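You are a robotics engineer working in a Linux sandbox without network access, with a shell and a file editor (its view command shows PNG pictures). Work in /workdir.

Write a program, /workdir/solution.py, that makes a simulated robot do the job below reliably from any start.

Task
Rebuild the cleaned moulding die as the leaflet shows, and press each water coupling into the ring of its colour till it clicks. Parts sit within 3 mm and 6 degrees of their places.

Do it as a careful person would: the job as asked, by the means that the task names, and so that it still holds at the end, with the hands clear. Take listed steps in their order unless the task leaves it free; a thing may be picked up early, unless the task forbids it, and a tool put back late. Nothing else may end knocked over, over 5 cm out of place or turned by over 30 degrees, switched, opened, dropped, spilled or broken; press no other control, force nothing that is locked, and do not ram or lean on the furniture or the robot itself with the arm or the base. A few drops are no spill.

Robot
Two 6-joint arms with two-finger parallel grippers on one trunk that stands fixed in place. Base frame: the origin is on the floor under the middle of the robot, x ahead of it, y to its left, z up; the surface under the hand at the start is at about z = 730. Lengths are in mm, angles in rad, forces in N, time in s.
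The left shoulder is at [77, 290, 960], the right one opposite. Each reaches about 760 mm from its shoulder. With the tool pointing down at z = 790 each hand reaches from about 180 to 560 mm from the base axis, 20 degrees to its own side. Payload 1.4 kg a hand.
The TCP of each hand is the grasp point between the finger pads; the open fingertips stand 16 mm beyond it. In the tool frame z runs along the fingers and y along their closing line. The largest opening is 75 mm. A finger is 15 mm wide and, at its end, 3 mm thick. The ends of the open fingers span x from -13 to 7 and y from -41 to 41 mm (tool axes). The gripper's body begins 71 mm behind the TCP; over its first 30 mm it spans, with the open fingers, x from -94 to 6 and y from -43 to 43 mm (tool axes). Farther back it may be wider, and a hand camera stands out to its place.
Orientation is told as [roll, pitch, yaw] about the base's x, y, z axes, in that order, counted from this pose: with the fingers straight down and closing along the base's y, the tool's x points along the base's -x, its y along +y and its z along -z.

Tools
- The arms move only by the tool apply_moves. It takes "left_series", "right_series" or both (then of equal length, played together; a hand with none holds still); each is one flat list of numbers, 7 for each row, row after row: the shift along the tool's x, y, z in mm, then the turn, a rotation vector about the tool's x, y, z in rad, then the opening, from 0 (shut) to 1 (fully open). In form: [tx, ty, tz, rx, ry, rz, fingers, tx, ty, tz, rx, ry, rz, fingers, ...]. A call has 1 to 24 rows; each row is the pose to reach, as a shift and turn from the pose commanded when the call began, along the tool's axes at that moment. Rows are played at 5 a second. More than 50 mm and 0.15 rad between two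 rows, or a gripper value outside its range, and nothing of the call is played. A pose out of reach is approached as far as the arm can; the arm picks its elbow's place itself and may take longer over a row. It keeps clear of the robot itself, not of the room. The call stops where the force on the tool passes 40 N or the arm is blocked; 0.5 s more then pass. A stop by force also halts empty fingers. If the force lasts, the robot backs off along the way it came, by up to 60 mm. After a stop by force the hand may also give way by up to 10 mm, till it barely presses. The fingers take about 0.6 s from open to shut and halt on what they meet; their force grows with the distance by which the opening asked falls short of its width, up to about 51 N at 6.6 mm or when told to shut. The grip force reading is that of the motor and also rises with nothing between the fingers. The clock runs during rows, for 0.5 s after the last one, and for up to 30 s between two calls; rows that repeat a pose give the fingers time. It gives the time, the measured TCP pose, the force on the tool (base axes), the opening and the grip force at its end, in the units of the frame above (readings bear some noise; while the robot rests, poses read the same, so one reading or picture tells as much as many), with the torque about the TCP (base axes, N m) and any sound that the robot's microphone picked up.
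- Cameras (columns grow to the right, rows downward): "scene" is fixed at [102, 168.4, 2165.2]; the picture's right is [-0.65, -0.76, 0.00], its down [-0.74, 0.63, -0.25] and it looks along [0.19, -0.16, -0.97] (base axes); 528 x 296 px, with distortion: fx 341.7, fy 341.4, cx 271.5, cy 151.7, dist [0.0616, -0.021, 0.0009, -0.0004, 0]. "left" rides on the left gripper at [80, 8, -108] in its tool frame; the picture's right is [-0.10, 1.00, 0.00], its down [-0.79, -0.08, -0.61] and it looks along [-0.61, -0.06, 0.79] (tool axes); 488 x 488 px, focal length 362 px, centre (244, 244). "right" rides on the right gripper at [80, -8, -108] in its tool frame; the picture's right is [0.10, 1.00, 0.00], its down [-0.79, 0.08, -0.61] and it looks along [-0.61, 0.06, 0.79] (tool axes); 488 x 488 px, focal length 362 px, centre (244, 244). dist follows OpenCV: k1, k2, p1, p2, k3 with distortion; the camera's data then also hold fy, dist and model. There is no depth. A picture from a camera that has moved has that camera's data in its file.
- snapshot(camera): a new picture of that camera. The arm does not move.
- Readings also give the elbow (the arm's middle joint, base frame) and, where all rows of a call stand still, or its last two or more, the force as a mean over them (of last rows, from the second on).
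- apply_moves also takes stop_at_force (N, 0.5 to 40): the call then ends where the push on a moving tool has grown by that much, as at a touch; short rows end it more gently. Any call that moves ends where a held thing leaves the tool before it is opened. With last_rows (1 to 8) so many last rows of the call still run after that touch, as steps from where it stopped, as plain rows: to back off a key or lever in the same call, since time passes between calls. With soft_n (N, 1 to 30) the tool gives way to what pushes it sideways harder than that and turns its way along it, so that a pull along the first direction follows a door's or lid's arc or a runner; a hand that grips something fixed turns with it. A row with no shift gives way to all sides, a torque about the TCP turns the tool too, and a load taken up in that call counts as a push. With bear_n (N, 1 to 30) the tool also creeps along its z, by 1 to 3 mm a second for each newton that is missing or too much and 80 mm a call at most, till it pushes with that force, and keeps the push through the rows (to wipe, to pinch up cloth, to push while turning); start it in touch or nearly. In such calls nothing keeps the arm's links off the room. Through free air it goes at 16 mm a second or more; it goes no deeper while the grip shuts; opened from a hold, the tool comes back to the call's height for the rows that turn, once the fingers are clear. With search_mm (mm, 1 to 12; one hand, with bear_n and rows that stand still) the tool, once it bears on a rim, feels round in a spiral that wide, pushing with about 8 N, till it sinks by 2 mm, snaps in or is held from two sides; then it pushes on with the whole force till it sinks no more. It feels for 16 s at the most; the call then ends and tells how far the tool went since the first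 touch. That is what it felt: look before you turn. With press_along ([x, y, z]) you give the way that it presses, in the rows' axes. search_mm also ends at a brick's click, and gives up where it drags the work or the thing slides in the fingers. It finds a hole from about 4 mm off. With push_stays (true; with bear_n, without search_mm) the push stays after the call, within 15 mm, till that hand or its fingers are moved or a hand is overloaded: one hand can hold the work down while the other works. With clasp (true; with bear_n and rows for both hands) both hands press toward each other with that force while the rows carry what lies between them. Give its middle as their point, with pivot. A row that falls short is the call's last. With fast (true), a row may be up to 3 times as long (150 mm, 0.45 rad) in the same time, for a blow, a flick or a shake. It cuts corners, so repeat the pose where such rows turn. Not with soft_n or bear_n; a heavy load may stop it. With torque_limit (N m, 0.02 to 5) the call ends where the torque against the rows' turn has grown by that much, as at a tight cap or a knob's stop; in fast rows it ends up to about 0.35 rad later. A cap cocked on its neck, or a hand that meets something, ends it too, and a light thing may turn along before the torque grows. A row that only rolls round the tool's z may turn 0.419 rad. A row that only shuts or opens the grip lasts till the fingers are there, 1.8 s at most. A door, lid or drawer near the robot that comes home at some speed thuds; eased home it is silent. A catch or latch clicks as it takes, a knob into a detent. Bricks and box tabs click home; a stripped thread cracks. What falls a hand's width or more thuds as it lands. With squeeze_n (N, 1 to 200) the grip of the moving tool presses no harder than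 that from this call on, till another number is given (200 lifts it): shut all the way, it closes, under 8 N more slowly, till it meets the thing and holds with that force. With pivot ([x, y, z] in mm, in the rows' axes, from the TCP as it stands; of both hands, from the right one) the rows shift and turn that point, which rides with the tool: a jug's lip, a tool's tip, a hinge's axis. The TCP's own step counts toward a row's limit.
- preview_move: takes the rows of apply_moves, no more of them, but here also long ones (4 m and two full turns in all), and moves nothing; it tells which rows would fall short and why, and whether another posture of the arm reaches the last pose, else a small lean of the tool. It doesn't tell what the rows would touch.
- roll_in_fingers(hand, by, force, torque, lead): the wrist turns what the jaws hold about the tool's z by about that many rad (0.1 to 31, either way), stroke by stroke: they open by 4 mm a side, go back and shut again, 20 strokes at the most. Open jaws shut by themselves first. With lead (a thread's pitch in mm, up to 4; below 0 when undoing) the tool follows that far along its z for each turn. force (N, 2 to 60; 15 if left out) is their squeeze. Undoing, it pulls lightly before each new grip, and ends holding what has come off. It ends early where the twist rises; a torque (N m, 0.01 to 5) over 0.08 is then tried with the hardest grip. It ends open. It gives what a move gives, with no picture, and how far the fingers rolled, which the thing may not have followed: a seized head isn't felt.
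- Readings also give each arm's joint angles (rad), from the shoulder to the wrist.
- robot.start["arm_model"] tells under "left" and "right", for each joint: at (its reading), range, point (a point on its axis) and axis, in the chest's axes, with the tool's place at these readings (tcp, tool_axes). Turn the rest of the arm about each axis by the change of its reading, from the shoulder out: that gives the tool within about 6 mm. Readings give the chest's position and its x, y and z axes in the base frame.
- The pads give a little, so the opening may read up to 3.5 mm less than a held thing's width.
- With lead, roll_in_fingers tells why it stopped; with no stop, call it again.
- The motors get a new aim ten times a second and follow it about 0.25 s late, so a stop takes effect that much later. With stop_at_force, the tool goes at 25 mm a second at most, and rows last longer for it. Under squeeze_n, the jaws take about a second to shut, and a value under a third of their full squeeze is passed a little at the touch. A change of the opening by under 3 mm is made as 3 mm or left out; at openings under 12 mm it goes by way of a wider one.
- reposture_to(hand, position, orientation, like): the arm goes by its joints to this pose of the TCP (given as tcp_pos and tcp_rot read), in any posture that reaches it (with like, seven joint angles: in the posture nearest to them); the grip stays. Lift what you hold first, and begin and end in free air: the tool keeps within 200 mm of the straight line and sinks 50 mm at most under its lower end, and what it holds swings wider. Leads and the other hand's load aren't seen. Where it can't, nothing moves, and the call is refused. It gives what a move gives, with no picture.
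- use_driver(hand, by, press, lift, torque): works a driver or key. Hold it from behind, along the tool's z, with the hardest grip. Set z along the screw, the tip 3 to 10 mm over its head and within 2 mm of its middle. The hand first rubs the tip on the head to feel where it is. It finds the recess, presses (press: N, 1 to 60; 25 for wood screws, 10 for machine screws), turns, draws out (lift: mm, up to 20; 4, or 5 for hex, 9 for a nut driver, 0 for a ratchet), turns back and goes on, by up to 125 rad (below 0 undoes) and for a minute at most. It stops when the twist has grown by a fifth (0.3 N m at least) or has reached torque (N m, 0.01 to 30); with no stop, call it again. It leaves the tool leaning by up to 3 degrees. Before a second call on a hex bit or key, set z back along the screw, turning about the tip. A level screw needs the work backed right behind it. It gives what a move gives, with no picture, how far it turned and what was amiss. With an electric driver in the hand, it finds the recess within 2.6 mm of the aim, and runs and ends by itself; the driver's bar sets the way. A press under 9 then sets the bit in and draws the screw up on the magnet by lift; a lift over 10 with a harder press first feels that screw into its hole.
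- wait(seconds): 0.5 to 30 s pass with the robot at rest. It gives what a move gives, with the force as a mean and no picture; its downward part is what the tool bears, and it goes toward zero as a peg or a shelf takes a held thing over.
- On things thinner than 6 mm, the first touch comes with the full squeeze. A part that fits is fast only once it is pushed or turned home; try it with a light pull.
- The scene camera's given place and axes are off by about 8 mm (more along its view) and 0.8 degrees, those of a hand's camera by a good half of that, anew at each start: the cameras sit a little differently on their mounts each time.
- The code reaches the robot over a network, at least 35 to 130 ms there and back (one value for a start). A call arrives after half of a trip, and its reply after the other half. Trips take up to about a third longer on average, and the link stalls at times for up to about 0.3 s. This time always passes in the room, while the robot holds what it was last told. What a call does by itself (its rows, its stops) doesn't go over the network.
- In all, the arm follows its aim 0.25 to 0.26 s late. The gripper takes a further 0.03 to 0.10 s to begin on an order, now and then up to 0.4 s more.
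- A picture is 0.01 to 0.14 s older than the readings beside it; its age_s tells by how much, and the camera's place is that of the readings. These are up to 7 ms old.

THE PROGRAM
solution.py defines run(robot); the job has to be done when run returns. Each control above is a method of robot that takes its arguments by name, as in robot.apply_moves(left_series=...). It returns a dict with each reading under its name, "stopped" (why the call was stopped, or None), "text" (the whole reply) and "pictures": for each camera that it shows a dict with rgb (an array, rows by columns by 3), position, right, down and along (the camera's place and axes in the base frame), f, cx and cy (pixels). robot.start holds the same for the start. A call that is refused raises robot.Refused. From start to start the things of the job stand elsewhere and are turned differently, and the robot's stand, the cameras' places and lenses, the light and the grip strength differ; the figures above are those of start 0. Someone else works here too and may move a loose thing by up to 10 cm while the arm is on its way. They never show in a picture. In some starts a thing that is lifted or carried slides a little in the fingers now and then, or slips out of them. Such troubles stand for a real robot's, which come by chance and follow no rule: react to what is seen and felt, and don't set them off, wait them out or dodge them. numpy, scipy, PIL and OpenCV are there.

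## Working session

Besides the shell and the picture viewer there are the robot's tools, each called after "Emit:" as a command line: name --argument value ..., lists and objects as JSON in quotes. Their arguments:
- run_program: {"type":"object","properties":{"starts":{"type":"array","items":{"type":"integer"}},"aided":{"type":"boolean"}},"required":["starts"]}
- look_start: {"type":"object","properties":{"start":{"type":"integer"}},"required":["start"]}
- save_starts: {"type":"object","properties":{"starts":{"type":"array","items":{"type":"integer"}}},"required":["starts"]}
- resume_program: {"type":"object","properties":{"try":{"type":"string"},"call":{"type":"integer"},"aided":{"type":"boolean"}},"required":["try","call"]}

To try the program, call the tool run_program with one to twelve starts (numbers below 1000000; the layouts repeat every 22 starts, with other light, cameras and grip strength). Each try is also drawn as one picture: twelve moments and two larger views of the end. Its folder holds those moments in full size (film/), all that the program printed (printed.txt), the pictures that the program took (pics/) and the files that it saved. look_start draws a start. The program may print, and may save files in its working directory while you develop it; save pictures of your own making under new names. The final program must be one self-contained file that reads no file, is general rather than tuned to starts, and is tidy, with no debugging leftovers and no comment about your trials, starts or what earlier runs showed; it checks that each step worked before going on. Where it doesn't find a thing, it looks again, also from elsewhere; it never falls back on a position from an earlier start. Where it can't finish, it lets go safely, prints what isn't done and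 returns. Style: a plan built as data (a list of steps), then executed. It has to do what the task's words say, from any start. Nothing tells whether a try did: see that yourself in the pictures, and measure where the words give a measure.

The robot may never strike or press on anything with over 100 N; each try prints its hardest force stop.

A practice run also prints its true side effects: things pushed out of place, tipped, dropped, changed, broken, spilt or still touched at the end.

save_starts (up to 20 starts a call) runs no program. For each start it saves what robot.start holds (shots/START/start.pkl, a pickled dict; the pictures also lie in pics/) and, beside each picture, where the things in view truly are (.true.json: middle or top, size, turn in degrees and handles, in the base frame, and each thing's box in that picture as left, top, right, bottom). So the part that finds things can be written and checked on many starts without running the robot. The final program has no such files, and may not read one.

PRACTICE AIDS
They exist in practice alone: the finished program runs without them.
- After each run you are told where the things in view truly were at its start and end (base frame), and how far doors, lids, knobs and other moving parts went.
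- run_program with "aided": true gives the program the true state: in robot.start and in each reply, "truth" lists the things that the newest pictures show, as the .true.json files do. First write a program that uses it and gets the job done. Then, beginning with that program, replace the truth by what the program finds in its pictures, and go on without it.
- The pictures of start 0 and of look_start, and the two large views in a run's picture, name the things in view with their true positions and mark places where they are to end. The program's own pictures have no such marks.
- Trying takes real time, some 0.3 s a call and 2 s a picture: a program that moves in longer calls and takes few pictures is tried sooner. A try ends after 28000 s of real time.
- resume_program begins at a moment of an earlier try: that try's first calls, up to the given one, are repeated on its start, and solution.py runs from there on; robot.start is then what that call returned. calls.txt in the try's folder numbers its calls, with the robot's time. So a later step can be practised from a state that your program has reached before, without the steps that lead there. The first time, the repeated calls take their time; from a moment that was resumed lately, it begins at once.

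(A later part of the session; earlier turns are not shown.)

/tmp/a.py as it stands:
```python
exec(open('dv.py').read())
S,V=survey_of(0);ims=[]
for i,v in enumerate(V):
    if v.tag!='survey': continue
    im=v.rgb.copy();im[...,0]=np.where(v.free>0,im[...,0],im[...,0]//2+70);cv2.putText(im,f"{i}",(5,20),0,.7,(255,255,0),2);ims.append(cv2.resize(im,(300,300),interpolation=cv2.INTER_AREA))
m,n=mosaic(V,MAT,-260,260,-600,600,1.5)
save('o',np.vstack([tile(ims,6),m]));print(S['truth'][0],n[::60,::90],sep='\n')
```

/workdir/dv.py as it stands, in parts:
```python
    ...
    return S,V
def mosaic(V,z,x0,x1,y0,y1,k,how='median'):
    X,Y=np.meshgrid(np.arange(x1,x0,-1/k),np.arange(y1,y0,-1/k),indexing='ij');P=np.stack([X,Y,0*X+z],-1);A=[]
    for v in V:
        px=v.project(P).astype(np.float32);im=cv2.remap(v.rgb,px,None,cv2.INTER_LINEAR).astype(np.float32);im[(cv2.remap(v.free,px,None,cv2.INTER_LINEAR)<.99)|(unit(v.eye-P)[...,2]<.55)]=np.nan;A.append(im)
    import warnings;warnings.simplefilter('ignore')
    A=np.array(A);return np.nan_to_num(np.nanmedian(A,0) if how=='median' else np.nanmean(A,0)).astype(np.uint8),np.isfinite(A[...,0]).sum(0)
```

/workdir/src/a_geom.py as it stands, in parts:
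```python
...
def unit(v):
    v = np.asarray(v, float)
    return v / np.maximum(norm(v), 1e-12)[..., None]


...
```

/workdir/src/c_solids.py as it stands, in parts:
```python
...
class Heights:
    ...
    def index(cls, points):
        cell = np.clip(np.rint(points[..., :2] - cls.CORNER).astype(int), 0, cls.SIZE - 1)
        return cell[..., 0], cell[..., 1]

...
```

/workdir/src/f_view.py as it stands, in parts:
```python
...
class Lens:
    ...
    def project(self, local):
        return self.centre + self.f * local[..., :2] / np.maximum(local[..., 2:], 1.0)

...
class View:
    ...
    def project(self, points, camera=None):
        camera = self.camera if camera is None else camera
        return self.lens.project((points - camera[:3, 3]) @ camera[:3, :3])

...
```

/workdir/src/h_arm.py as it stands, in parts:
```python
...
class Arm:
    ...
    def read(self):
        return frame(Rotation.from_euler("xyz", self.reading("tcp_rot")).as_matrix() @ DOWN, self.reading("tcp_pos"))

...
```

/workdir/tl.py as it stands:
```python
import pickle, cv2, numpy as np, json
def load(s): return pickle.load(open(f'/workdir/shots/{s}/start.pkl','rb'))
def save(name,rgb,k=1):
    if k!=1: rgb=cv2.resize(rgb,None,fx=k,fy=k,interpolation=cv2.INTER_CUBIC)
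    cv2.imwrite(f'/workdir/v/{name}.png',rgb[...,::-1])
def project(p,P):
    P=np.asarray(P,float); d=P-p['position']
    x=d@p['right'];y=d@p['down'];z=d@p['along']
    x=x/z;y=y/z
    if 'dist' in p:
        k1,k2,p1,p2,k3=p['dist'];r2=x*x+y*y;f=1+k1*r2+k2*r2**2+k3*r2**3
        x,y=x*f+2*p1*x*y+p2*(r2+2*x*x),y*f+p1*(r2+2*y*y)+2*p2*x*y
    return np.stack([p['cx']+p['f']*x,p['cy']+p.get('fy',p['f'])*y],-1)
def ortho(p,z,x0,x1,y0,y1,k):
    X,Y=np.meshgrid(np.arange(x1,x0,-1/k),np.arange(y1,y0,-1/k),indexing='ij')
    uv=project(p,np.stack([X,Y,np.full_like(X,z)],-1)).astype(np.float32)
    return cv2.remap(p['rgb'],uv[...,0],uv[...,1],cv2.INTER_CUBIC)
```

View /workdir/v/o.png

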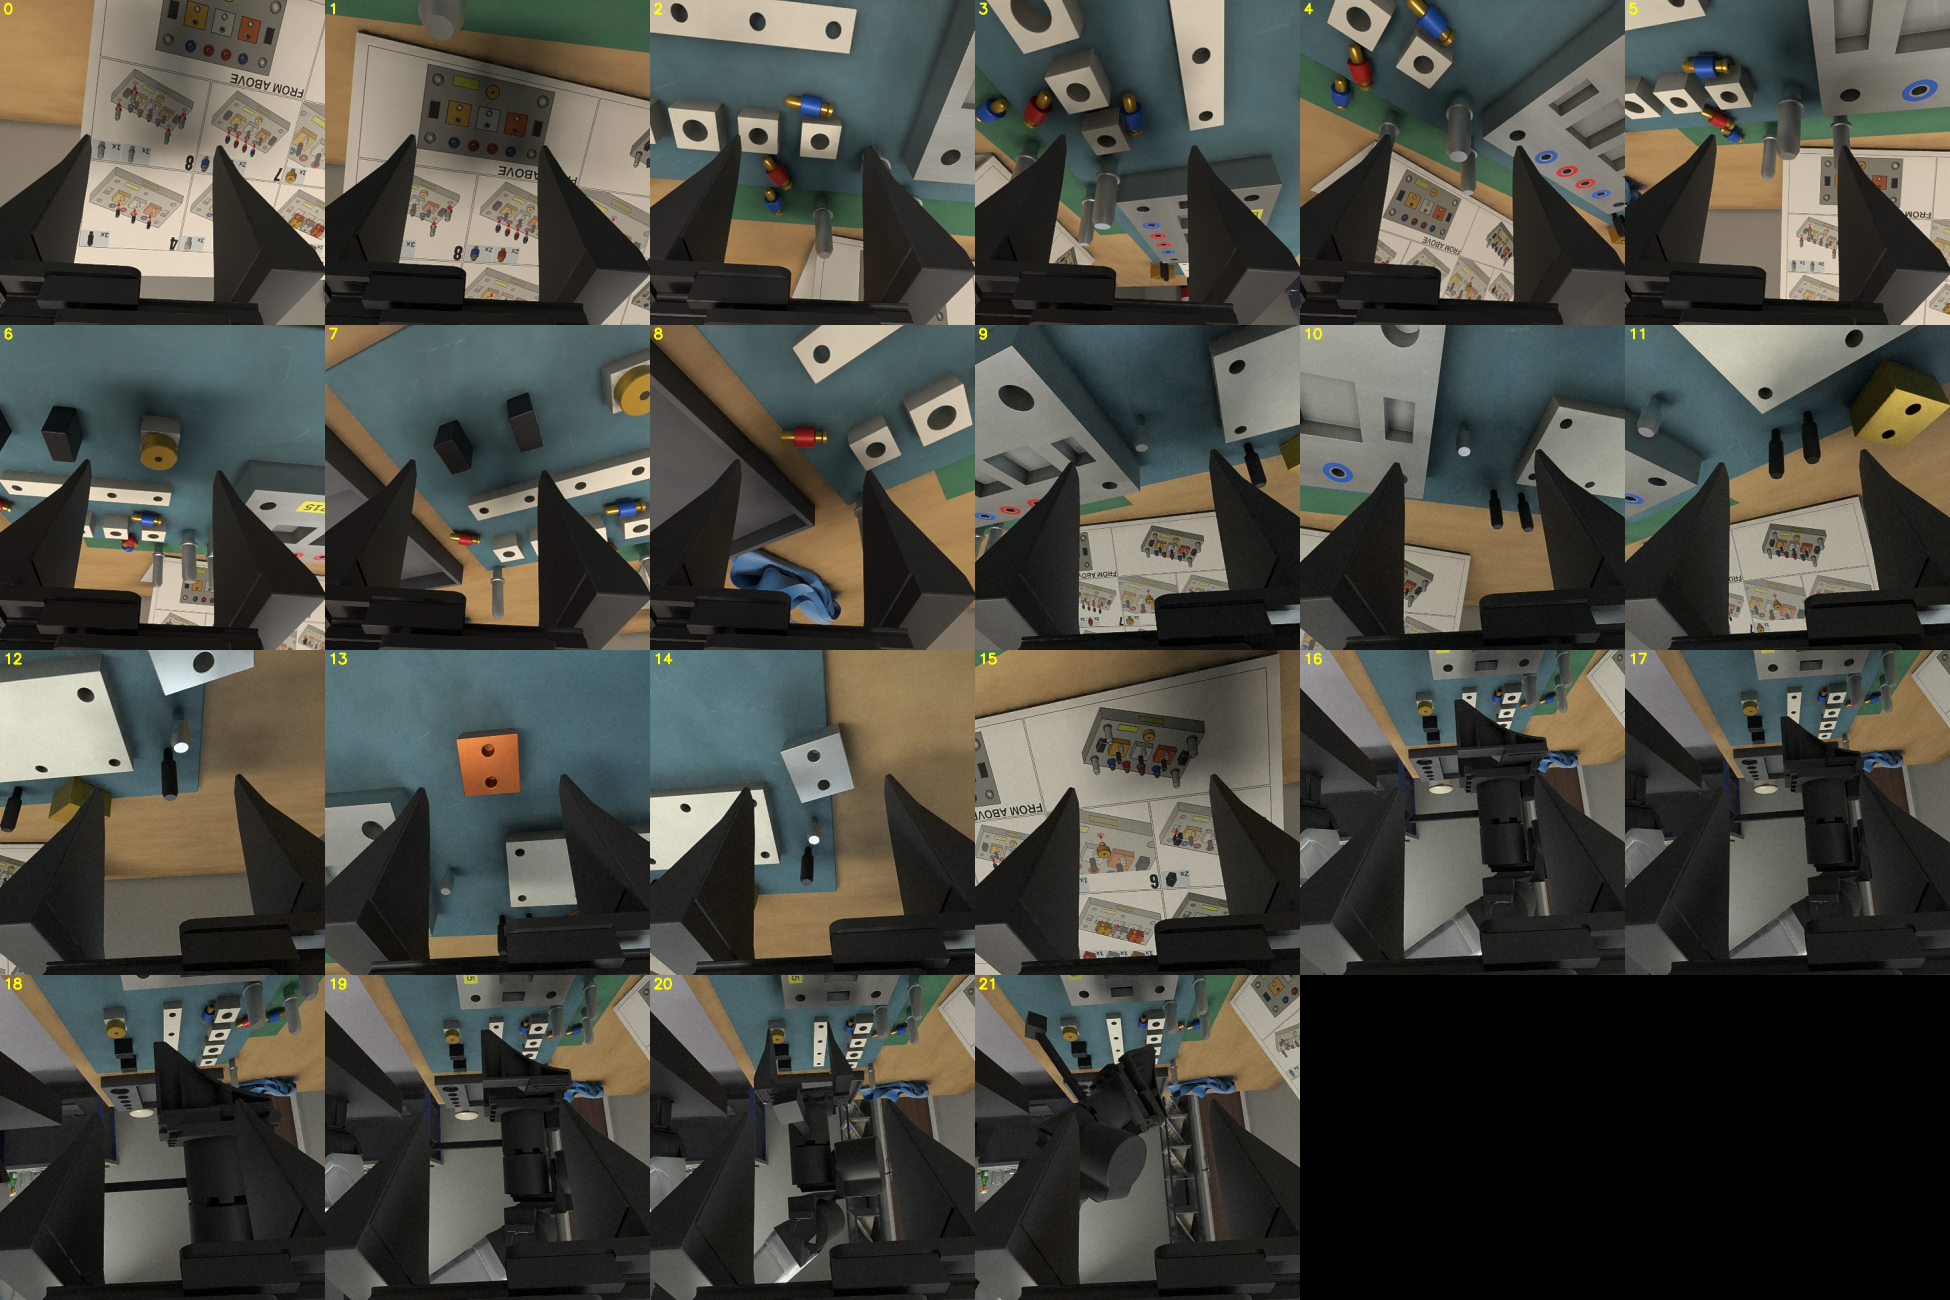

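```bash
cd /workdir && python3 - <<'E'
s=open('dv.py').read()
s=s[:s.index('def mosaic')]+'''def mosaic(V,z,x0,x1,y0,y1,k):
    xs=np.arange(x1,x0,-1/k);O=[];N=[]
    for i in range(0,len(xs),60):
        X,Y=np.meshgrid(xs[i:i+60],np.arange(y1,y0,-1/k),indexing='ij');P=np.stack([X,Y,0*X+z],-1).astype(np.float32);A=[];n=0
        for v in V:
            px=v.project(P).astype(np.float32);im=cv2.remap(v.rgb,px,None,cv2.INTER_LINEAR);ok=(cv2.remap(v.free,px,None,cv2.INTER_LINEAR)>.99)&(unit(v.eye-P)[...,2]>.55);im[~ok]=255;A.append(im);n=n+ok
        A=np.sort(np.array(A),0);O.append(np.take_along_axis(A,(np.maximum(n-1,0)//2)[None,...,None],0)[0]*(n>0)[...,None].astype(np.uint8));N.append(n)
    return np.vstack(O),np.vstack(N)
'''
open('dv.py','w').write(s)
E
ulimit -v 2500000; timeout 200 python3 /tmp/a.py
```

```text
{'name': 'copper insert', 'centre': [328.0, 180.0, 753.0], 'size': [44.0, 44.0, 30.0], 'yaw': -90.0, 'tilt': 0, 'foot_top_z': [738.0, 768.0], 'p': array([-100.,  210.,  -20.])}
[[ 0  0  1  2  2  2  3  3  5  3  5  5  4  2  2  2  1  2  1  1]
 [ 0  0  2  2  4  4  5  4  7  5  7  7  5  6  4  5  5  3  3  0]
 [ 0  1  2  3  4  5  7  6  7  7 11  7  7  8  8  6  5  5  4  1]
 [ 1  3  6  4  6  6  8  9 10 12 15 13 12  8  9  6  6  4  3  1]
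 [ 2  4  5  6  7 10  9 12 12 16 16 17 16  9  9  7  8  5  4  4]
 [ 3  4  4  5  8  9 12 14 18 18 19 17 17 16 13  9  9  6  5  4]
 [ 2  4  6  8  7 10 11 15 17 18 20 20 17 16 13  8  9  6  5  5]
 [ 2  5  6  8  9  9 10 14 16 19 21 20 17 15 13  8  8  7  5  4]
 [ 1  4  6  6  9  8  9 10 14 16 19 18 15 11 12 10  9  7  6  4]
 [ 0  3  4  5  7  7  8  8 11 11 13 15 13 10  9  8  9  5  4  5]
 [ 0  1  3  5  8  8  6  6  8  7 11 13  8  8  9 10  7  7  4  3]
 [ 0  2  4  6  6  8  7  6  5  6  8  7  4  6  8 10  6  6  5  1]
 [ 0  1  3  5  5  6  5  4  4  4  3  4  3  5  5  7  5  5  4  1]]
```

View /workdir/v/o.png

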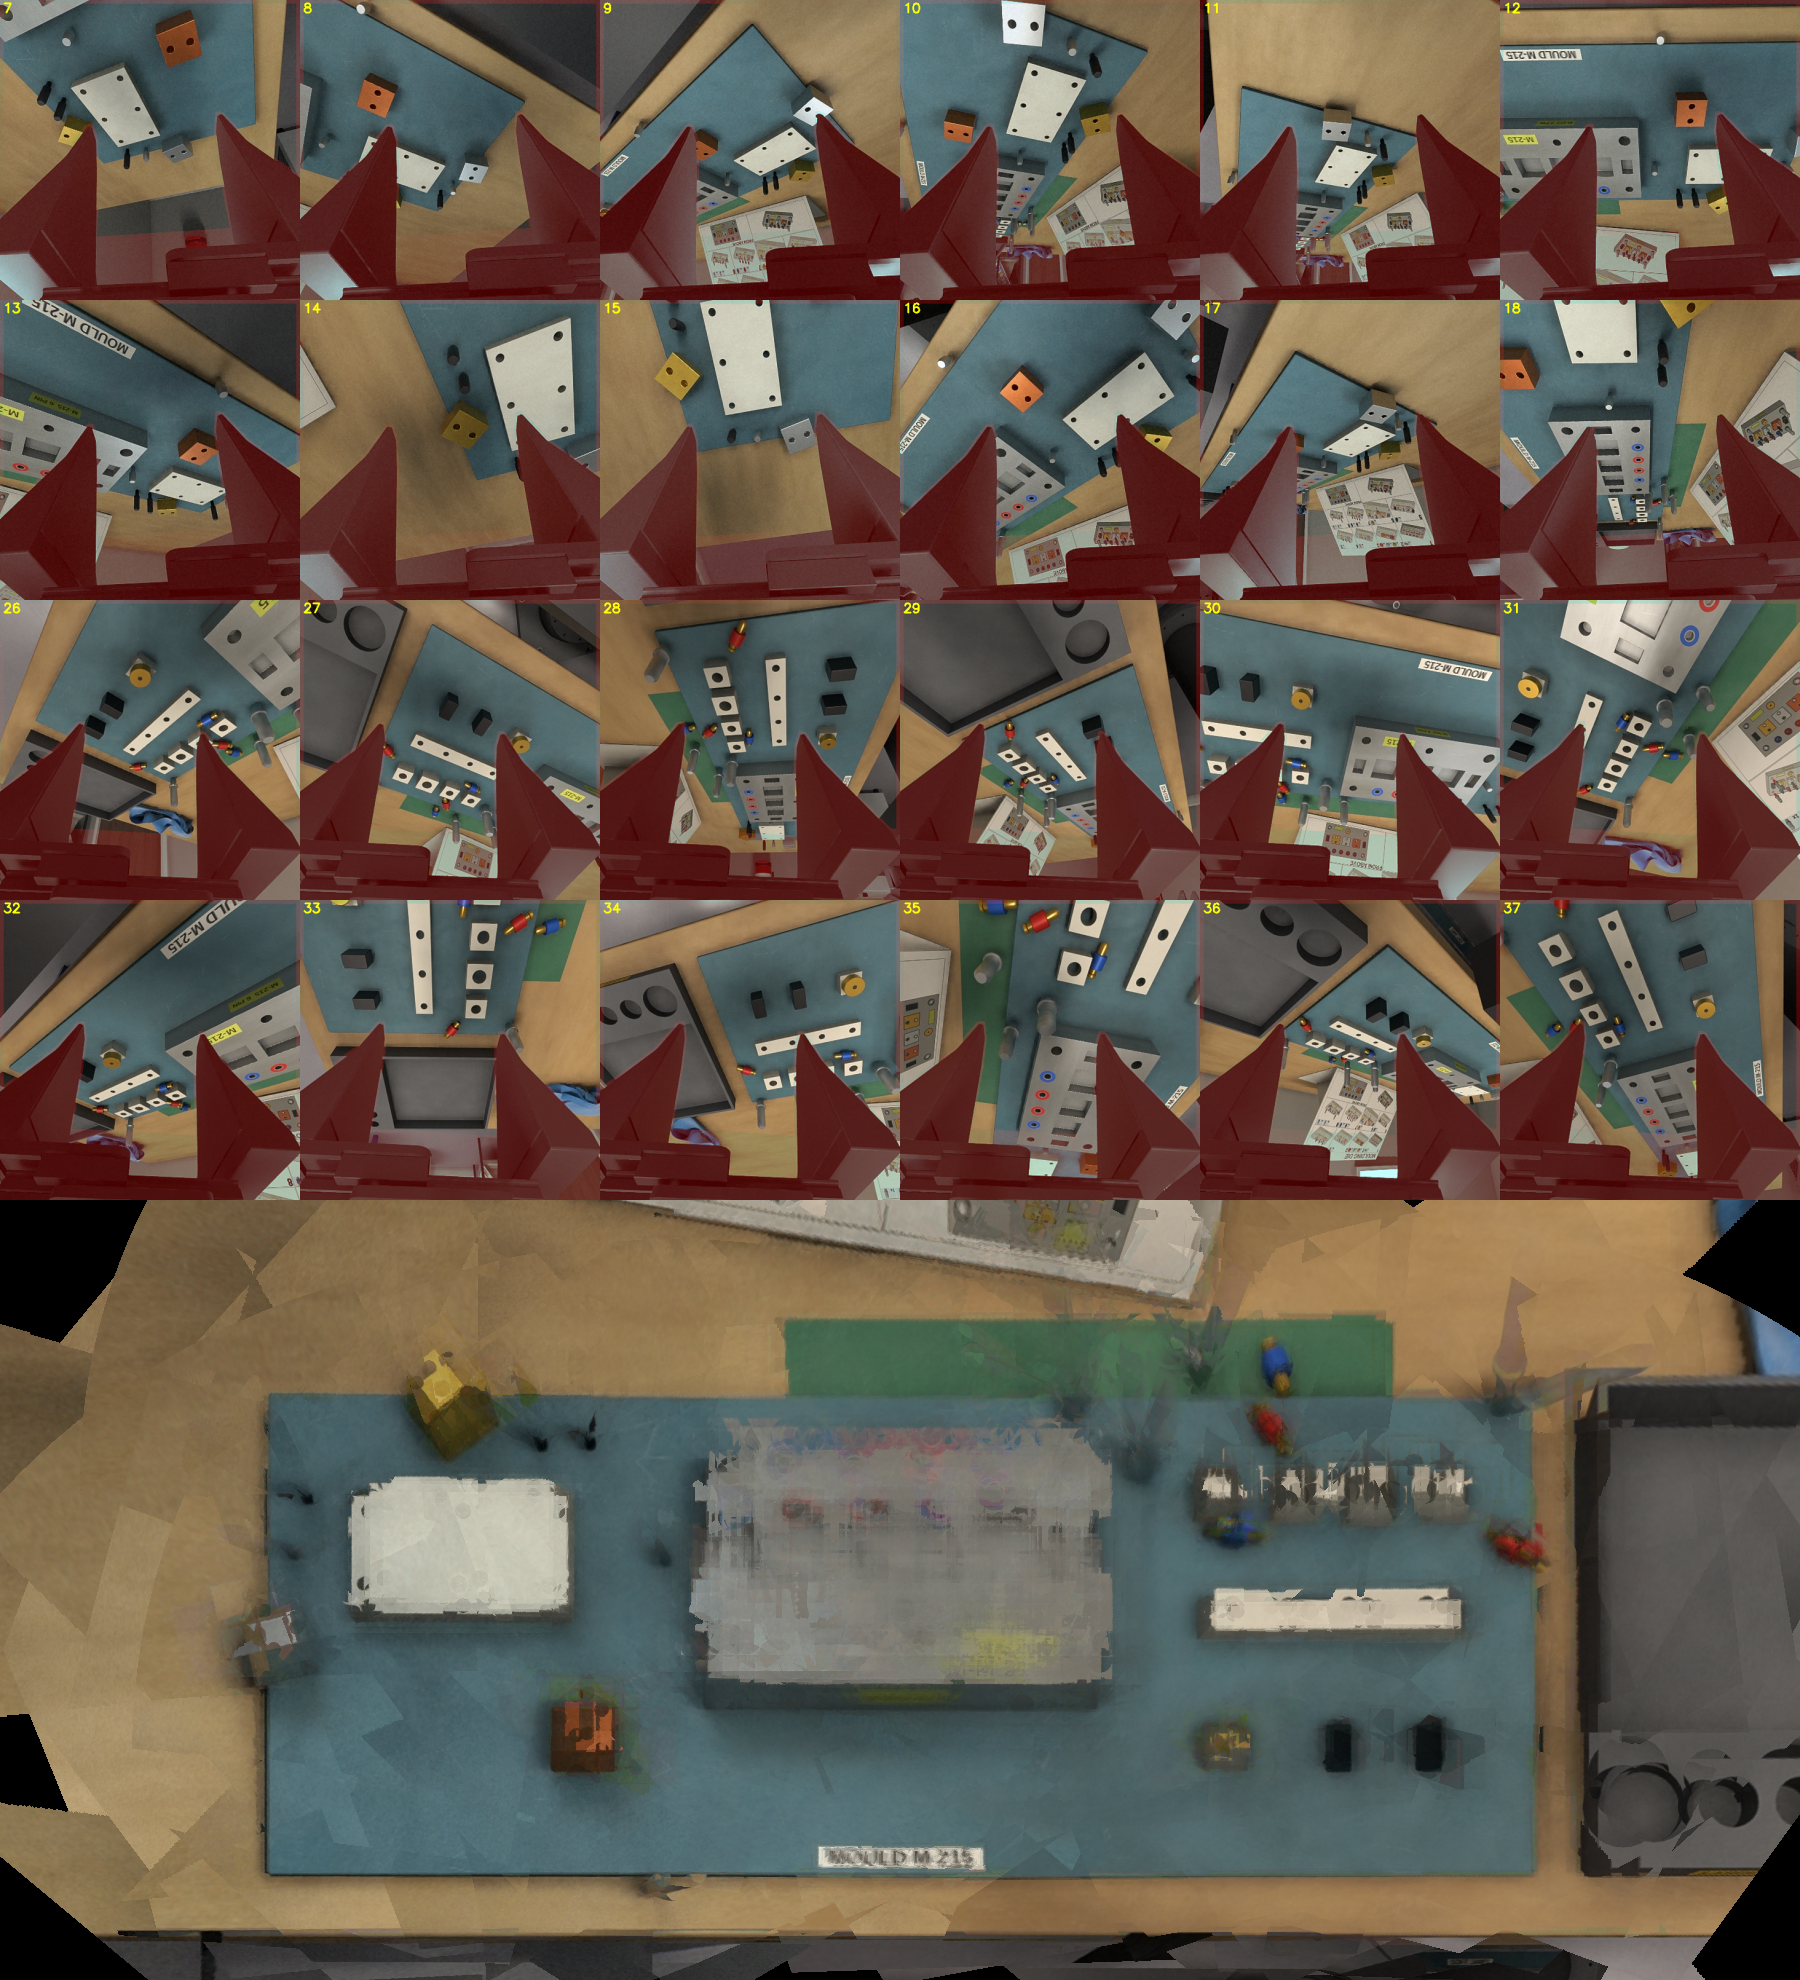

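Emit:
run_program --starts '[1,2,3,4,5,6,7,8,9,10]' --aided true

```text
start 1: the program ran to its end; ended at 130 s after 120 calls; force stops 0; side effects: none; picture: runs/010_start1/film.png
truly, at the start (base frame, mm): copper insert middle [539.0, 229.0, 753.0], turned 35.0 degrees; tall core pin middle [411.0, 361.0, 761.0], turned -29.0 degrees; steel insert middle [475.0, 376.0, 753.0], turned -156.0 degrees; short core pin middle [341.0, 388.0, 754.0], turned 11.0 degrees; tall core pin middle [452.0, 180.0, 761.0], turned -5.0 degrees; brass insert middle [328.0, 260.0, 753.0], turned -90.0 degrees; tall core pin middle [256.0, 398.0, 753.0], turned -88.0 degrees; thick guide pillar middle [488.0, -340.0, 775.0], turned -90.0 degrees; guide pillar middle [533.0, -55.0, 774.0], turned -96.0 degrees; guide pillar middle [567.0, -182.0, 766.0], turned -12.0 degrees; guide pillar middle [448.0, -383.0, 774.0], turned -118.0 degrees; lock block middle [536.0, -338.0, 753.0], turned 8.0 degrees; lock block middle [458.0, -441.0, 753.0], turned -53.0 degrees; sprue bush middle [567.0, -287.0, 745.0], turned 115.0 degrees; blue water coupling middle [551.0, -108.0, 746.0], turned -60.0 degrees; red water coupling middle [462.0, -198.0, 747.0], turned -75.0 degrees
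truly, at the end (base frame, mm): copper insert middle [539.0, 229.0, 753.0], turned 35.0 degrees; short core pin middle [262.0, 357.0, 754.0], turned 80.0 degrees; tall core pin middle [411.0, 361.0, 761.0], turned -29.0 degrees; steel insert middle [475.0, 376.0, 753.0], turned -156.0 degrees; short core pin middle [341.0, 388.0, 754.0], turned 11.0 degrees; tall core pin middle [452.0, 180.0, 761.0], turned -5.0 degrees; brass insert middle [328.0, 260.0, 753.0], turned -90.0 degrees; short core pin middle [555.0, 74.0, 754.0], turned 63.0 degrees; tall core pin middle [256.0, 398.0, 753.0], turned -88.0 degrees; thick guide pillar middle [488.0, -340.0, 775.0], turned -90.0 degrees; guide pillar middle [533.0, -55.0, 774.0], turned -96.0 degrees; guide pillar middle [567.0, -182.0, 766.0], turned -12.0 degrees; guide pillar middle [448.0, -383.0, 774.0], turned -118.0 degrees; lock block middle [536.0, -338.0, 753.0], turned 8.0 degrees; lock block middle [458.0, -441.0, 753.0], turned -53.0 degrees; sprue bush middle [567.0, -287.0, 745.0], turned 115.0 degrees
left [ 0.    0.    0.   -0.04  0.02  0.01] fingers 156 0.92 [-0.83  1.43 -0.89] [-0.39  0.66 -0.2 ]
right [-0.    0.   -0.    0.01 -0.03 -0.03] fingers 159 0.94 [-0.23 -0.82  0.63] [-0.1  -0.29  0.08]
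t 128 20

start 2: the program ran to its end; ended at 130 s after 115 calls; force stops 0; side effects: none; picture: runs/010_start2/film.png
truly, at the start (base frame, mm): copper insert middle [278.0, 230.0, 753.0], turned -90.0 degrees; short core pin middle [307.0, 423.0, 754.0], turned -50.0 degrees; steel insert middle [482.0, 415.0, 753.0], turned 45.0 degrees; short core pin middle [235.0, 408.0, 754.0], turned -12.0 degrees; tall core pin middle [397.0, 433.0, 761.0], turned -12.0 degrees; brass insert middle [493.0, 227.0, 753.0], turned -164.0 degrees; short core pin middle [391.0, 201.0, 754.0], turned 152.0 degrees; tall core pin middle [362.0, 468.0, 736.0], turned 0.0 degrees; thick guide pillar middle [407.0, -248.0, 774.0], turned 53.0 degrees; guide pillar middle [503.0, -285.0, 774.0], turned -70.0 degrees; guide pillar middle [475.0, -157.0, 774.0], turned 0.0 degrees; guide pillar middle [473.0, -384.0, 774.0], turned 162.0 degrees; lock block middle [273.0, -270.0, 753.0], turned -90.0 degrees; lock block middle [507.0, -346.0, 753.0], turned -90.0 degrees; sprue bush middle [273.0, -195.0, 754.0], turned -90.0 degrees; blue water coupling middle [494.0, -243.0, 747.0], turned -6.0 degrees
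truly, at the end (base frame, mm): copper insert middle [278.0, 230.0, 753.0], turned -90.0 degrees; short core pin middle [307.0, 423.0, 754.0], turned -50.0 degrees; tall core pin middle [499.0, 309.0, 761.0], turned -154.0 degrees; steel insert middle [482.0, 415.0, 753.0], turned 45.0 degrees; short core pin middle [235.0, 408.0, 754.0], turned -12.0 degrees; tall core pin middle [397.0, 433.0, 761.0], turned -12.0 degrees; brass insert middle [493.0, 227.0, 753.0], turned -164.0 degrees; short core pin middle [391.0, 201.0, 754.0], turned 152.0 degrees; tall core pin middle [362.0, 468.0, 736.0], turned 0.0 degrees; guide pillar middle [503.0, -285.0, 774.0], turned -70.0 degrees; guide pillar middle [475.0, -157.0, 774.0], turned 0.0 degrees; guide pillar middle [473.0, -384.0, 774.0], turned 162.0 degrees; lock block middle [507.0, -346.0, 753.0], turned -90.0 degrees; blue water coupling middle [494.0, -243.0, 747.0], turned -6.0 degrees; red water coupling middle [492.0, -119.0, 746.0], turned -78.0 degrees; red water coupling middle [402.0, -392.0, 746.0], turned -14.0 degrees
left [ 0.    0.   -0.01 -0.06 -0.03  0.04] fingers 155 0.91 [-0.65  0.11 -1.11] [-0.23  0.63 -0.03]
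no route True [-189.61   72.9   159.71]
no route False [ 65.8  263.83 159.71]
right [-0.    0.01  0.01 -0.05  0.   -0.08] fingers 159 0.94 [ 0.02 -0.64  0.93] [-0.03 -0.14  0.09]
no route False [ -98.14 -491.35  158.74]
t 124 17

start 3: the program ran to its end; ended at 129 s after 119 calls; force stops 0; side effects: none; picture: runs/010_start3/film.png
truly, at the start (base frame, mm): copper insert middle [328.0, 130.0, 753.0], turned -90.0 degrees; short core pin middle [448.0, 289.0, 754.0], turned -55.0 degrees; tall core pin middle [424.0, 123.0, 761.0], turned 131.0 degrees; steel insert middle [328.0, 290.0, 753.0], turned -90.0 degrees; short core pin middle [395.0, 348.0, 746.0], turned 157.0 degrees; tall core pin middle [585.0, 215.0, 736.0], turned -96.0 degrees; brass insert middle [448.0, 336.0, 753.0], turned 8.0 degrees; short core pin middle [482.0, 105.0, 754.0], turned 148.0 degrees; tall core pin middle [565.0, 294.0, 753.0], turned -137.0 degrees; thick guide pillar middle [537.0, -225.0, 774.0], turned 109.0 degrees; guide pillar middle [449.0, -347.0, 774.0], turned -62.0 degrees; guide pillar middle [605.0, -87.0, 740.0], turned -88.0 degrees; guide pillar middle [531.0, -443.0, 774.0], turned -128.0 degrees; lock block middle [441.0, -408.0, 753.0], turned 10.0 degrees; lock block middle [457.0, -509.0, 750.0], turned -148.0 degrees; sprue bush middle [465.0, -301.0, 756.0], turned 13.0 degrees
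truly, at the end (base frame, mm): copper insert middle [328.0, 130.0, 753.0], turned -90.0 degrees; tall core pin middle [424.0, 123.0, 761.0], turned 131.0 degrees; steel insert middle [328.0, 290.0, 753.0], turned -90.0 degrees; short core pin middle [395.0, 348.0, 746.0], turned 157.0 degrees; tall core pin middle [585.0, 215.0, 736.0], turned -96.0 degrees; brass insert middle [448.0, 336.0, 753.0], turned 8.0 degrees; short core pin middle [482.0, 105.0, 754.0], turned 148.0 degrees; tall core pin middle [565.0, 294.0, 753.0], turned -137.0 degrees; thick guide pillar middle [537.0, -225.0, 774.0], turned 109.0 degrees; guide pillar middle [449.0, -347.0, 774.0], turned -62.0 degrees; guide pillar middle [605.0, -87.0, 740.0], turned -88.0 degrees; guide pillar middle [531.0, -443.0, 774.0], turned -128.0 degrees; lock block middle [441.0, -408.0, 753.0], turned 10.0 degrees; lock block middle [457.0, -509.0, 750.0], turned -148.0 degrees; sprue bush middle [465.0, -301.0, 756.0], turned 13.0 degrees; blue water coupling middle [573.0, -286.0, 738.0], turned 131.0 degrees
left [-0.    0.01 -0.   -0.   -0.03 -0.03] fingers 158 0.93 [-0.12  0.92  0.85] [-0.19  0.36 -0.08]
right [-0.    0.    0.01 -0.1  -0.01 -0.  ] fingers 156 0.92 [-0.84 -1.16 -1.58] [-0.24 -0.75 -0.1 ]
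t 116 20

start 4: the program ran to its end; ended at 135 s after 119 calls; force stops 0; side effects: none; picture: runs/010_start4/film.png
truly, at the start (base frame, mm): copper insert middle [378.0, 280.0, 753.0], turned -90.0 degrees; short core pin middle [558.0, 248.0, 754.0], turned -77.0 degrees; steel insert middle [617.0, 327.0, 751.0], turned 68.0 degrees; brass insert middle [525.0, 496.0, 752.0], turned 8.0 degrees; tall core pin middle [280.0, 209.0, 753.0], turned -10.0 degrees; thick guide pillar middle [505.0, -233.0, 774.0], turned -23.0 degrees; guide pillar middle [665.0, -164.0, 766.0], turned -10.0 degrees; guide pillar middle [482.0, -96.0, 774.0], turned 66.0 degrees; guide pillar middle [546.0, -336.0, 774.0], turned -141.0 degrees; lock block middle [373.0, -220.0, 753.0], turned -90.0 degrees; lock block middle [373.0, -280.0, 753.0], turned -90.0 degrees; sprue bush middle [589.0, -92.0, 753.0], turned -86.0 degrees; blue water coupling middle [549.0, -164.0, 757.0], turned 175.0 degrees; red water coupling middle [539.0, -98.0, 747.0], turned -154.0 degrees; red water coupling middle [502.0, -337.0, 746.0], turned -66.0 degrees; blue water coupling middle [589.0, -263.0, 746.0], turned 51.0 degrees
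truly, at the end (base frame, mm): copper insert middle [378.0, 280.0, 753.0], turned -90.0 degrees; tall core pin middle [585.0, 388.0, 761.0], turned 51.0 degrees; steel insert middle [617.0, 327.0, 751.0], turned 68.0 degrees; short core pin middle [631.0, 446.0, 736.0], turned -90.0 degrees; tall core pin middle [427.0, 488.0, 761.0], turned 152.0 degrees; brass insert middle [525.0, 496.0, 752.0], turned 8.0 degrees; short core pin middle [381.0, 485.0, 754.0], turned -87.0 degrees; thick guide pillar middle [505.0, -233.0, 774.0], turned -23.0 degrees; guide pillar middle [665.0, -164.0, 766.0], turned -10.0 degrees; guide pillar middle [482.0, -96.0, 774.0], turned 66.0 degrees; guide pillar middle [546.0, -336.0, 774.0], turned -141.0 degrees; lock block middle [373.0, -220.0, 753.0], turned -90.0 degrees; lock block middle [373.0, -280.0, 753.0], turned -90.0 degrees; sprue bush middle [589.0, -92.0, 753.0], turned -86.0 degrees; blue water coupling middle [549.0, -164.0, 757.0], turned 175.0 degrees; red water coupling middle [539.0, -98.0, 747.0], turned -154.0 degrees
left [ 0.   -0.    0.01  0.06 -0.04  0.03] fingers 156 0.92 [-0.28  0.07 -0.27] [-0.08  0.28 -0.  ]
right [-0.    0.01 -0.    0.03  0.02  0.03] fingers 158 0.93 [-0.8  -0.8   0.15] [-0.23 -0.25 -0.05]
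t 133 23

start 5: the program ran to its end; ended at 140 s after 123 calls; force stops 0; side effects: none; picture: runs/010_start5/film.png
truly, at the start (base frame, mm): copper insert middle [486.0, 162.0, 753.0], turned 1.0 degrees; short core pin middle [205.0, 360.0, 754.0], turned 32.0 degrees; tall core pin middle [480.0, 217.0, 761.0], turned -15.0 degrees; steel insert middle [278.0, 340.0, 753.0], turned -90.0 degrees; short core pin middle [366.0, 389.0, 754.0], turned 178.0 degrees; tall core pin middle [442.0, 344.0, 761.0], turned 93.0 degrees; brass insert middle [415.0, 161.0, 753.0], turned -169.0 degrees; short core pin middle [513.0, 392.0, 746.0], turned -127.0 degrees; tall core pin middle [505.0, 95.0, 761.0], turned -92.0 degrees; thick guide pillar middle [556.0, -250.0, 766.0], turned 44.0 degrees; guide pillar middle [532.0, -149.0, 766.0], turned -175.0 degrees; guide pillar middle [486.0, -156.0, 774.0], turned 12.0 degrees; guide pillar middle [382.0, -460.0, 766.0], turned -95.0 degrees; lock block middle [483.0, -263.0, 753.0], turned -158.0 degrees; lock block middle [402.0, -398.0, 753.0], turned -21.0 degrees; sprue bush middle [273.0, -245.0, 754.0], turned -90.0 degrees
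truly, at the end (base frame, mm): copper insert middle [486.0, 162.0, 753.0], turned 1.0 degrees; short core pin middle [205.0, 360.0, 754.0], turned 32.0 degrees; tall core pin middle [480.0, 217.0, 761.0], turned -15.0 degrees; steel insert middle [278.0, 340.0, 753.0], turned -90.0 degrees; short core pin middle [366.0, 389.0, 754.0], turned 178.0 degrees; tall core pin middle [442.0, 344.0, 761.0], turned 93.0 degrees; brass insert middle [415.0, 161.0, 753.0], turned -169.0 degrees; short core pin middle [513.0, 392.0, 746.0], turned -127.0 degrees; tall core pin middle [505.0, 95.0, 761.0], turned -92.0 degrees; thick guide pillar middle [556.0, -250.0, 766.0], turned 44.0 degrees; guide pillar middle [532.0, -149.0, 766.0], turned -175.0 degrees; guide pillar middle [486.0, -156.0, 774.0], turned 12.0 degrees; guide pillar middle [382.0, -460.0, 766.0], turned -95.0 degrees; lock block middle [483.0, -263.0, 753.0], turned -158.0 degrees; lock block middle [402.0, -398.0, 753.0], turned -21.0 degrees; sprue bush middle [273.0, -245.0, 754.0], turned -90.0 degrees
no route False [-96.78 -19.06 140.27]
no route False [-110.29  -18.44  130.07]
no route False [-56.92 -13.11 118.87]
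left [-0.    0.   -0.    0.03 -0.04 -0.03] fingers 157 0.92 [-0.56  0.32  0.03] [-0.37  0.66 -0.1 ]
right [-0.    0.01 -0.01 -0.01 -0.05  0.07] fingers 158 0.93 [-0.24 -0.32  1.13] [-0.06 -0.06  0.14]
t 125 16

start 6: the program ran to its end; ended at 141 s after 119 calls; force stops 0; side effects: none; picture: runs/010_start6/film.png
truly, at the start (base frame, mm): copper insert middle [278.0, 230.0, 753.0], turned -90.0 degrees; short core pin middle [489.0, 338.0, 754.0], turned -142.0 degrees; tall core pin middle [433.0, 215.0, 761.0], turned -72.0 degrees; steel insert middle [200.0, 438.0, 753.0], turned 11.0 degrees; tall core pin middle [516.0, 209.0, 753.0], turned -179.0 degrees; brass insert middle [477.0, 402.0, 753.0], turned -152.0 degrees; short core pin middle [478.0, 199.0, 754.0], turned 162.0 degrees; tall core pin middle [536.0, 127.0, 736.0], turned 90.0 degrees; thick guide pillar middle [387.0, -284.0, 774.0], turned -85.0 degrees; guide pillar middle [489.0, -27.0, 774.0], turned 63.0 degrees; guide pillar middle [500.0, -160.0, 774.0], turned 72.0 degrees; guide pillar middle [504.0, -453.0, 740.0], turned 4.0 degrees; lock block middle [500.0, -297.0, 753.0], turned 125.0 degrees; lock block middle [412.0, -364.0, 753.0], turned -98.0 degrees; sprue bush middle [383.0, -147.0, 753.0], turned 48.0 degrees; blue water coupling middle [383.0, -206.0, 746.0], turned -1.0 degrees
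truly, at the end (base frame, mm): copper insert middle [278.0, 230.0, 753.0], turned -90.0 degrees; short core pin middle [489.0, 338.0, 754.0], turned -142.0 degrees; tall core pin middle [433.0, 215.0, 761.0], turned -72.0 degrees; steel insert middle [200.0, 438.0, 753.0], turned 11.0 degrees; short core pin middle [386.0, 421.0, 754.0], turned 114.0 degrees; tall core pin middle [516.0, 209.0, 753.0], turned -179.0 degrees; brass insert middle [477.0, 402.0, 753.0], turned -152.0 degrees; short core pin middle [478.0, 199.0, 754.0], turned 162.0 degrees; tall core pin middle [536.0, 127.0, 736.0], turned 90.0 degrees; thick guide pillar middle [387.0, -284.0, 774.0], turned -85.0 degrees; guide pillar middle [489.0, -27.0, 774.0], turned 63.0 degrees; guide pillar middle [500.0, -160.0, 774.0], turned 72.0 degrees; guide pillar middle [504.0, -453.0, 740.0], turned 4.0 degrees; lock block middle [500.0, -297.0, 753.0], turned 125.0 degrees; lock block middle [412.0, -364.0, 753.0], turned -98.0 degrees; sprue bush middle [383.0, -147.0, 753.0], turned 48.0 degrees
left [-0.01 -0.   -0.   -0.01 -0.   -0.08] fingers 156 0.92 [-0.37  0.61 -0.43] [-0.24  0.72 -0.09]
no route True [-156.48  502.92  163.75]
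right [ 0.    0.    0.    0.01 -0.01  0.09] fingers 160 0.94 [-0.59 -0.82  0.31] [-0.14 -0.15  0.07]
t 127 19

start 7: the program ran to its end; ended at 127 s after 119 calls; force stops 0; side effects: none; picture: runs/010_start7/film.png
truly, at the start (base frame, mm): copper insert middle [487.0, 446.0, 752.0], turned -143.0 degrees; short core pin middle [361.0, 494.0, 736.0], turned -103.0 degrees; tall core pin middle [494.0, 193.0, 761.0], turned 122.0 degrees; steel insert middle [577.0, 321.0, 753.0], turned 117.0 degrees; tall core pin middle [594.0, 221.0, 761.0], turned -166.0 degrees; brass insert middle [613.0, 401.0, 752.0], turned -123.0 degrees; short core pin middle [537.0, 218.0, 754.0], turned 75.0 degrees; tall core pin middle [585.0, 160.0, 761.0], turned 118.0 degrees; thick guide pillar middle [578.0, -301.0, 774.0], turned 37.0 degrees; guide pillar middle [502.0, -138.0, 774.0], turned 42.0 degrees; guide pillar middle [583.0, -238.0, 774.0], turned 69.0 degrees; guide pillar middle [570.0, -364.0, 774.0], turned 44.0 degrees; lock block middle [373.0, -270.0, 753.0], turned -90.0 degrees; lock block middle [373.0, -330.0, 753.0], turned -90.0 degrees; sprue bush middle [591.0, -37.0, 753.0], turned -159.0 degrees; blue water coupling middle [489.0, -265.0, 746.0], turned -31.0 degrees
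truly, at the end (base frame, mm): copper insert middle [487.0, 446.0, 752.0], turned -143.0 degrees; short core pin middle [361.0, 494.0, 736.0], turned -103.0 degrees; steel insert middle [577.0, 321.0, 753.0], turned 117.0 degrees; short core pin middle [430.0, 436.0, 754.0], turned -26.0 degrees; brass insert middle [613.0, 401.0, 752.0], turned -123.0 degrees; thick guide pillar middle [578.0, -301.0, 774.0], turned 37.0 degrees; guide pillar middle [502.0, -138.0, 774.0], turned 42.0 degrees; guide pillar middle [583.0, -238.0, 774.0], turned 69.0 degrees; guide pillar middle [570.0, -364.0, 774.0], turned 44.0 degrees; lock block middle [373.0, -270.0, 753.0], turned -90.0 degrees; lock block middle [373.0, -330.0, 753.0], turned -90.0 degrees; sprue bush middle [591.0, -37.0, 753.0], turned -159.0 degrees; blue water coupling middle [489.0, -265.0, 746.0], turned -31.0 degrees; red water coupling middle [629.0, -149.0, 738.0], turned 87.0 degrees; red water coupling middle [496.0, -395.0, 746.0], turned -34.0 degrees; blue water coupling middle [640.0, -288.0, 739.0], turned -52.0 degrees
left [ 0.   -0.01  0.01 -0.04  0.01  0.03] fingers 158 0.93 [0.39 0.04 0.38] [0.06 0.06 0.02]
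right [ 0.    0.    0.   -0.01  0.01 -0.04] fingers 152 0.89 [-0.42 -0.52 -0.54] [-0.15 -0.05 -0.11]
t 122 20

start 8: the program ran to its end; ended at 134 s after 122 calls; force stops 0; side effects: none; picture: runs/010_start8/film.png
truly, at the start (base frame, mm): copper insert middle [527.0, 149.0, 753.0], turned 52.0 degrees; short core pin middle [552.0, 220.0, 744.0], turned 93.0 degrees; tall core pin middle [549.0, 53.0, 761.0], turned -70.0 degrees; steel insert middle [464.0, 352.0, 751.0], turned -133.0 degrees; short core pin middle [324.0, 336.0, 754.0], turned -146.0 degrees; tall core pin middle [486.0, 86.0, 761.0], turned 10.0 degrees; brass insert middle [328.0, 210.0, 753.0], turned -90.0 degrees; tall core pin middle [527.0, 233.0, 761.0], turned 142.0 degrees; thick guide pillar middle [459.0, -365.0, 774.0], turned 138.0 degrees; guide pillar middle [520.0, -284.0, 774.0], turned 80.0 degrees; guide pillar middle [524.0, -376.0, 774.0], turned 175.0 degrees; guide pillar middle [522.0, -489.0, 774.0], turned 9.0 degrees; lock block middle [598.0, -271.0, 745.0], turned 83.0 degrees; lock block middle [548.0, -438.0, 753.0], turned 131.0 degrees; sprue bush middle [323.0, -295.0, 754.0], turned -90.0 degrees; blue water coupling middle [516.0, -340.0, 746.0], turned 3.0 degrees
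truly, at the end (base frame, mm): copper insert middle [527.0, 149.0, 753.0], turned 52.0 degrees; short core pin middle [552.0, 220.0, 744.0], turned 93.0 degrees; tall core pin middle [549.0, 53.0, 761.0], turned -70.0 degrees; steel insert middle [464.0, 352.0, 751.0], turned -133.0 degrees; short core pin middle [324.0, 336.0, 754.0], turned -146.0 degrees; tall core pin middle [486.0, 86.0, 761.0], turned 10.0 degrees; brass insert middle [328.0, 210.0, 753.0], turned -90.0 degrees; short core pin middle [399.0, 307.0, 754.0], turned -27.0 degrees; tall core pin middle [527.0, 233.0, 761.0], turned 142.0 degrees; thick guide pillar middle [459.0, -365.0, 774.0], turned 138.0 degrees; guide pillar middle [520.0, -284.0, 774.0], turned 80.0 degrees; guide pillar middle [524.0, -376.0, 774.0], turned 175.0 degrees; guide pillar middle [522.0, -489.0, 774.0], turned 9.0 degrees; lock block middle [598.0, -271.0, 745.0], turned 83.0 degrees; lock block middle [548.0, -438.0, 753.0], turned 131.0 degrees; sprue bush middle [323.0, -295.0, 754.0], turned -90.0 degrees
no route False [-122.58  -16.    119.46]
no route False [-79.09 -10.99 106.26]
left [-0.    0.01 -0.   -0.02  0.03 -0.04] fingers 155 0.91 [-0.14  0.04  1.29] [-0.09  0.16  0.04]
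right [ 0.    0.01  0.    0.05 -0.01 -0.01] fingers 153 0.9 [-0.42 -1.06  0.38] [-0.21 -0.45 -0.02]
t 133 18

start 9: the program ran to its end; ended at 135 s after 120 calls; force stops 0; side effects: none; picture: runs/010_start9/film.png
truly, at the start (base frame, mm): copper insert middle [541.0, 433.0, 753.0], turned 100.0 degrees; short core pin middle [466.0, 432.0, 754.0], turned 95.0 degrees; tall core pin middle [537.0, 186.0, 761.0], turned 2.0 degrees; steel insert middle [414.0, 425.0, 753.0], turned 7.0 degrees; short core pin middle [319.0, 434.0, 754.0], turned -50.0 degrees; tall core pin middle [244.0, 416.0, 761.0], turned 133.0 degrees; brass insert middle [513.0, 234.0, 753.0], turned 165.0 degrees; short core pin middle [443.0, 170.0, 754.0], turned -79.0 degrees; tall core pin middle [523.0, 345.0, 761.0], turned -42.0 degrees; thick guide pillar middle [447.0, -227.0, 774.0], turned 113.0 degrees; guide pillar middle [531.0, -286.0, 774.0], turned -109.0 degrees; guide pillar middle [567.0, -243.0, 766.0], turned -126.0 degrees; guide pillar middle [539.0, -395.0, 774.0], turned -133.0 degrees; lock block middle [323.0, -270.0, 753.0], turned -90.0 degrees; lock block middle [458.0, -388.0, 753.0], turned 71.0 degrees; sprue bush middle [545.0, -165.0, 753.0], turned -166.0 degrees
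truly, at the end (base frame, mm): copper insert middle [541.0, 433.0, 753.0], turned 100.0 degrees; short core pin middle [466.0, 432.0, 754.0], turned 95.0 degrees; tall core pin middle [537.0, 186.0, 761.0], turned 2.0 degrees; steel insert middle [414.0, 425.0, 753.0], turned 7.0 degrees; short core pin middle [319.0, 434.0, 754.0], turned -50.0 degrees; tall core pin middle [244.0, 416.0, 761.0], turned 133.0 degrees; brass insert middle [513.0, 234.0, 753.0], turned 165.0 degrees; short core pin middle [443.0, 170.0, 754.0], turned -79.0 degrees; tall core pin middle [523.0, 345.0, 761.0], turned -42.0 degrees; thick guide pillar middle [447.0, -227.0, 774.0], turned 113.0 degrees; guide pillar middle [531.0, -286.0, 774.0], turned -109.0 degrees; guide pillar middle [567.0, -243.0, 766.0], turned -126.0 degrees; guide pillar middle [539.0, -395.0, 774.0], turned -133.0 degrees; lock block middle [323.0, -270.0, 753.0], turned -90.0 degrees; lock block middle [458.0, -388.0, 753.0], turned 71.0 degrees; sprue bush middle [545.0, -165.0, 753.0], turned -166.0 degrees
left [ 0.   -0.01  0.   -0.   -0.01  0.01] fingers 156 0.92 [-0.08 -0.04  0.86] [-0.05  0.14  0.1 ]
right [-0.    0.   -0.   -0.02 -0.03 -0.  ] fingers 152 0.89 [-0.37  0.43  0.47] [-0.05  0.13  0.07]
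t 121 18

start 10: the program ran to its end; ended at 121 s after 118 calls; force stops 0; side effects: none; picture: runs/010_start10/film.png
truly, at the start (base frame, mm): copper insert middle [378.0, 280.0, 753.0], turned -90.0 degrees; short core pin middle [267.0, 440.0, 736.0], turned 103.0 degrees; tall core pin middle [592.0, 409.0, 761.0], turned -179.0 degrees; steel insert middle [405.0, 500.0, 751.0], turned 25.0 degrees; short core pin middle [518.0, 247.0, 754.0], turned -14.0 degrees; tall core pin middle [485.0, 261.0, 761.0], turned -42.0 degrees; brass insert middle [520.0, 487.0, 753.0], turned -56.0 degrees; short core pin middle [594.0, 485.0, 754.0], turned 17.0 degrees; thick guide pillar middle [650.0, -50.0, 766.0], turned -97.0 degrees; guide pillar middle [585.0, 4.0, 774.0], turned -88.0 degrees; guide pillar middle [595.0, -87.0, 774.0], turned 163.0 degrees; guide pillar middle [573.0, -376.0, 763.0], turned 175.0 degrees; lock block middle [492.0, -139.0, 753.0], turned -122.0 degrees; lock block middle [373.0, -280.0, 753.0], turned -90.0 degrees; sprue bush middle [521.0, -88.0, 753.0], turned 5.0 degrees; blue water coupling middle [580.0, -215.0, 746.0], turned 91.0 degrees
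truly, at the end (base frame, mm): copper insert middle [378.0, 280.0, 753.0], turned -90.0 degrees; short core pin middle [267.0, 440.0, 736.0], turned 103.0 degrees; tall core pin middle [592.0, 409.0, 761.0], turned -179.0 degrees; steel insert middle [405.0, 500.0, 751.0], turned 25.0 degrees; short core pin middle [518.0, 247.0, 754.0], turned -14.0 degrees; tall core pin middle [485.0, 261.0, 761.0], turned -42.0 degrees; brass insert middle [520.0, 487.0, 753.0], turned -56.0 degrees; short core pin middle [594.0, 485.0, 754.0], turned 17.0 degrees; thick guide pillar middle [650.0, -50.0, 766.0], turned -97.0 degrees; guide pillar middle [585.0, 4.0, 774.0], turned -88.0 degrees; guide pillar middle [595.0, -87.0, 774.0], turned 163.0 degrees; guide pillar middle [573.0, -376.0, 763.0], turned 175.0 degrees; lock block middle [492.0, -139.0, 753.0], turned -122.0 degrees; lock block middle [373.0, -280.0, 753.0], turned -90.0 degrees; sprue bush middle [521.0, -88.0, 753.0], turned 5.0 degrees; blue water coupling middle [580.0, -215.0, 746.0], turned 91.0 degrees
no route False [-91.95 -54.52 131.07]
no route False [-103.99  -58.05  119.65]
no route False [-54.26 -35.32 113.65]
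no route False [-64.83 -38.42 106.47]
left [ 0.    0.02 -0.   -0.07  0.04  0.01] fingers 152 0.89 [-1.24  1.55 -0.71] [-0.5   0.54 -0.22]
no route False [-162.65  -66.2   167.06]
right [ 0.    0.01  0.01 -0.01 -0.03  0.05] fingers 159 0.94 [-0.49 -1.09  0.9 ] [-0.2  -0.27  0.  ]
t 121 21
```

```bash
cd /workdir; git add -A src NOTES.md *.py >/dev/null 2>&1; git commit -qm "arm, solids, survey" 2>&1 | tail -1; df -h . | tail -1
```

```text
bash: line 62: git: command not found
/dev/vda        252G  2.3G   79G   3% /
```

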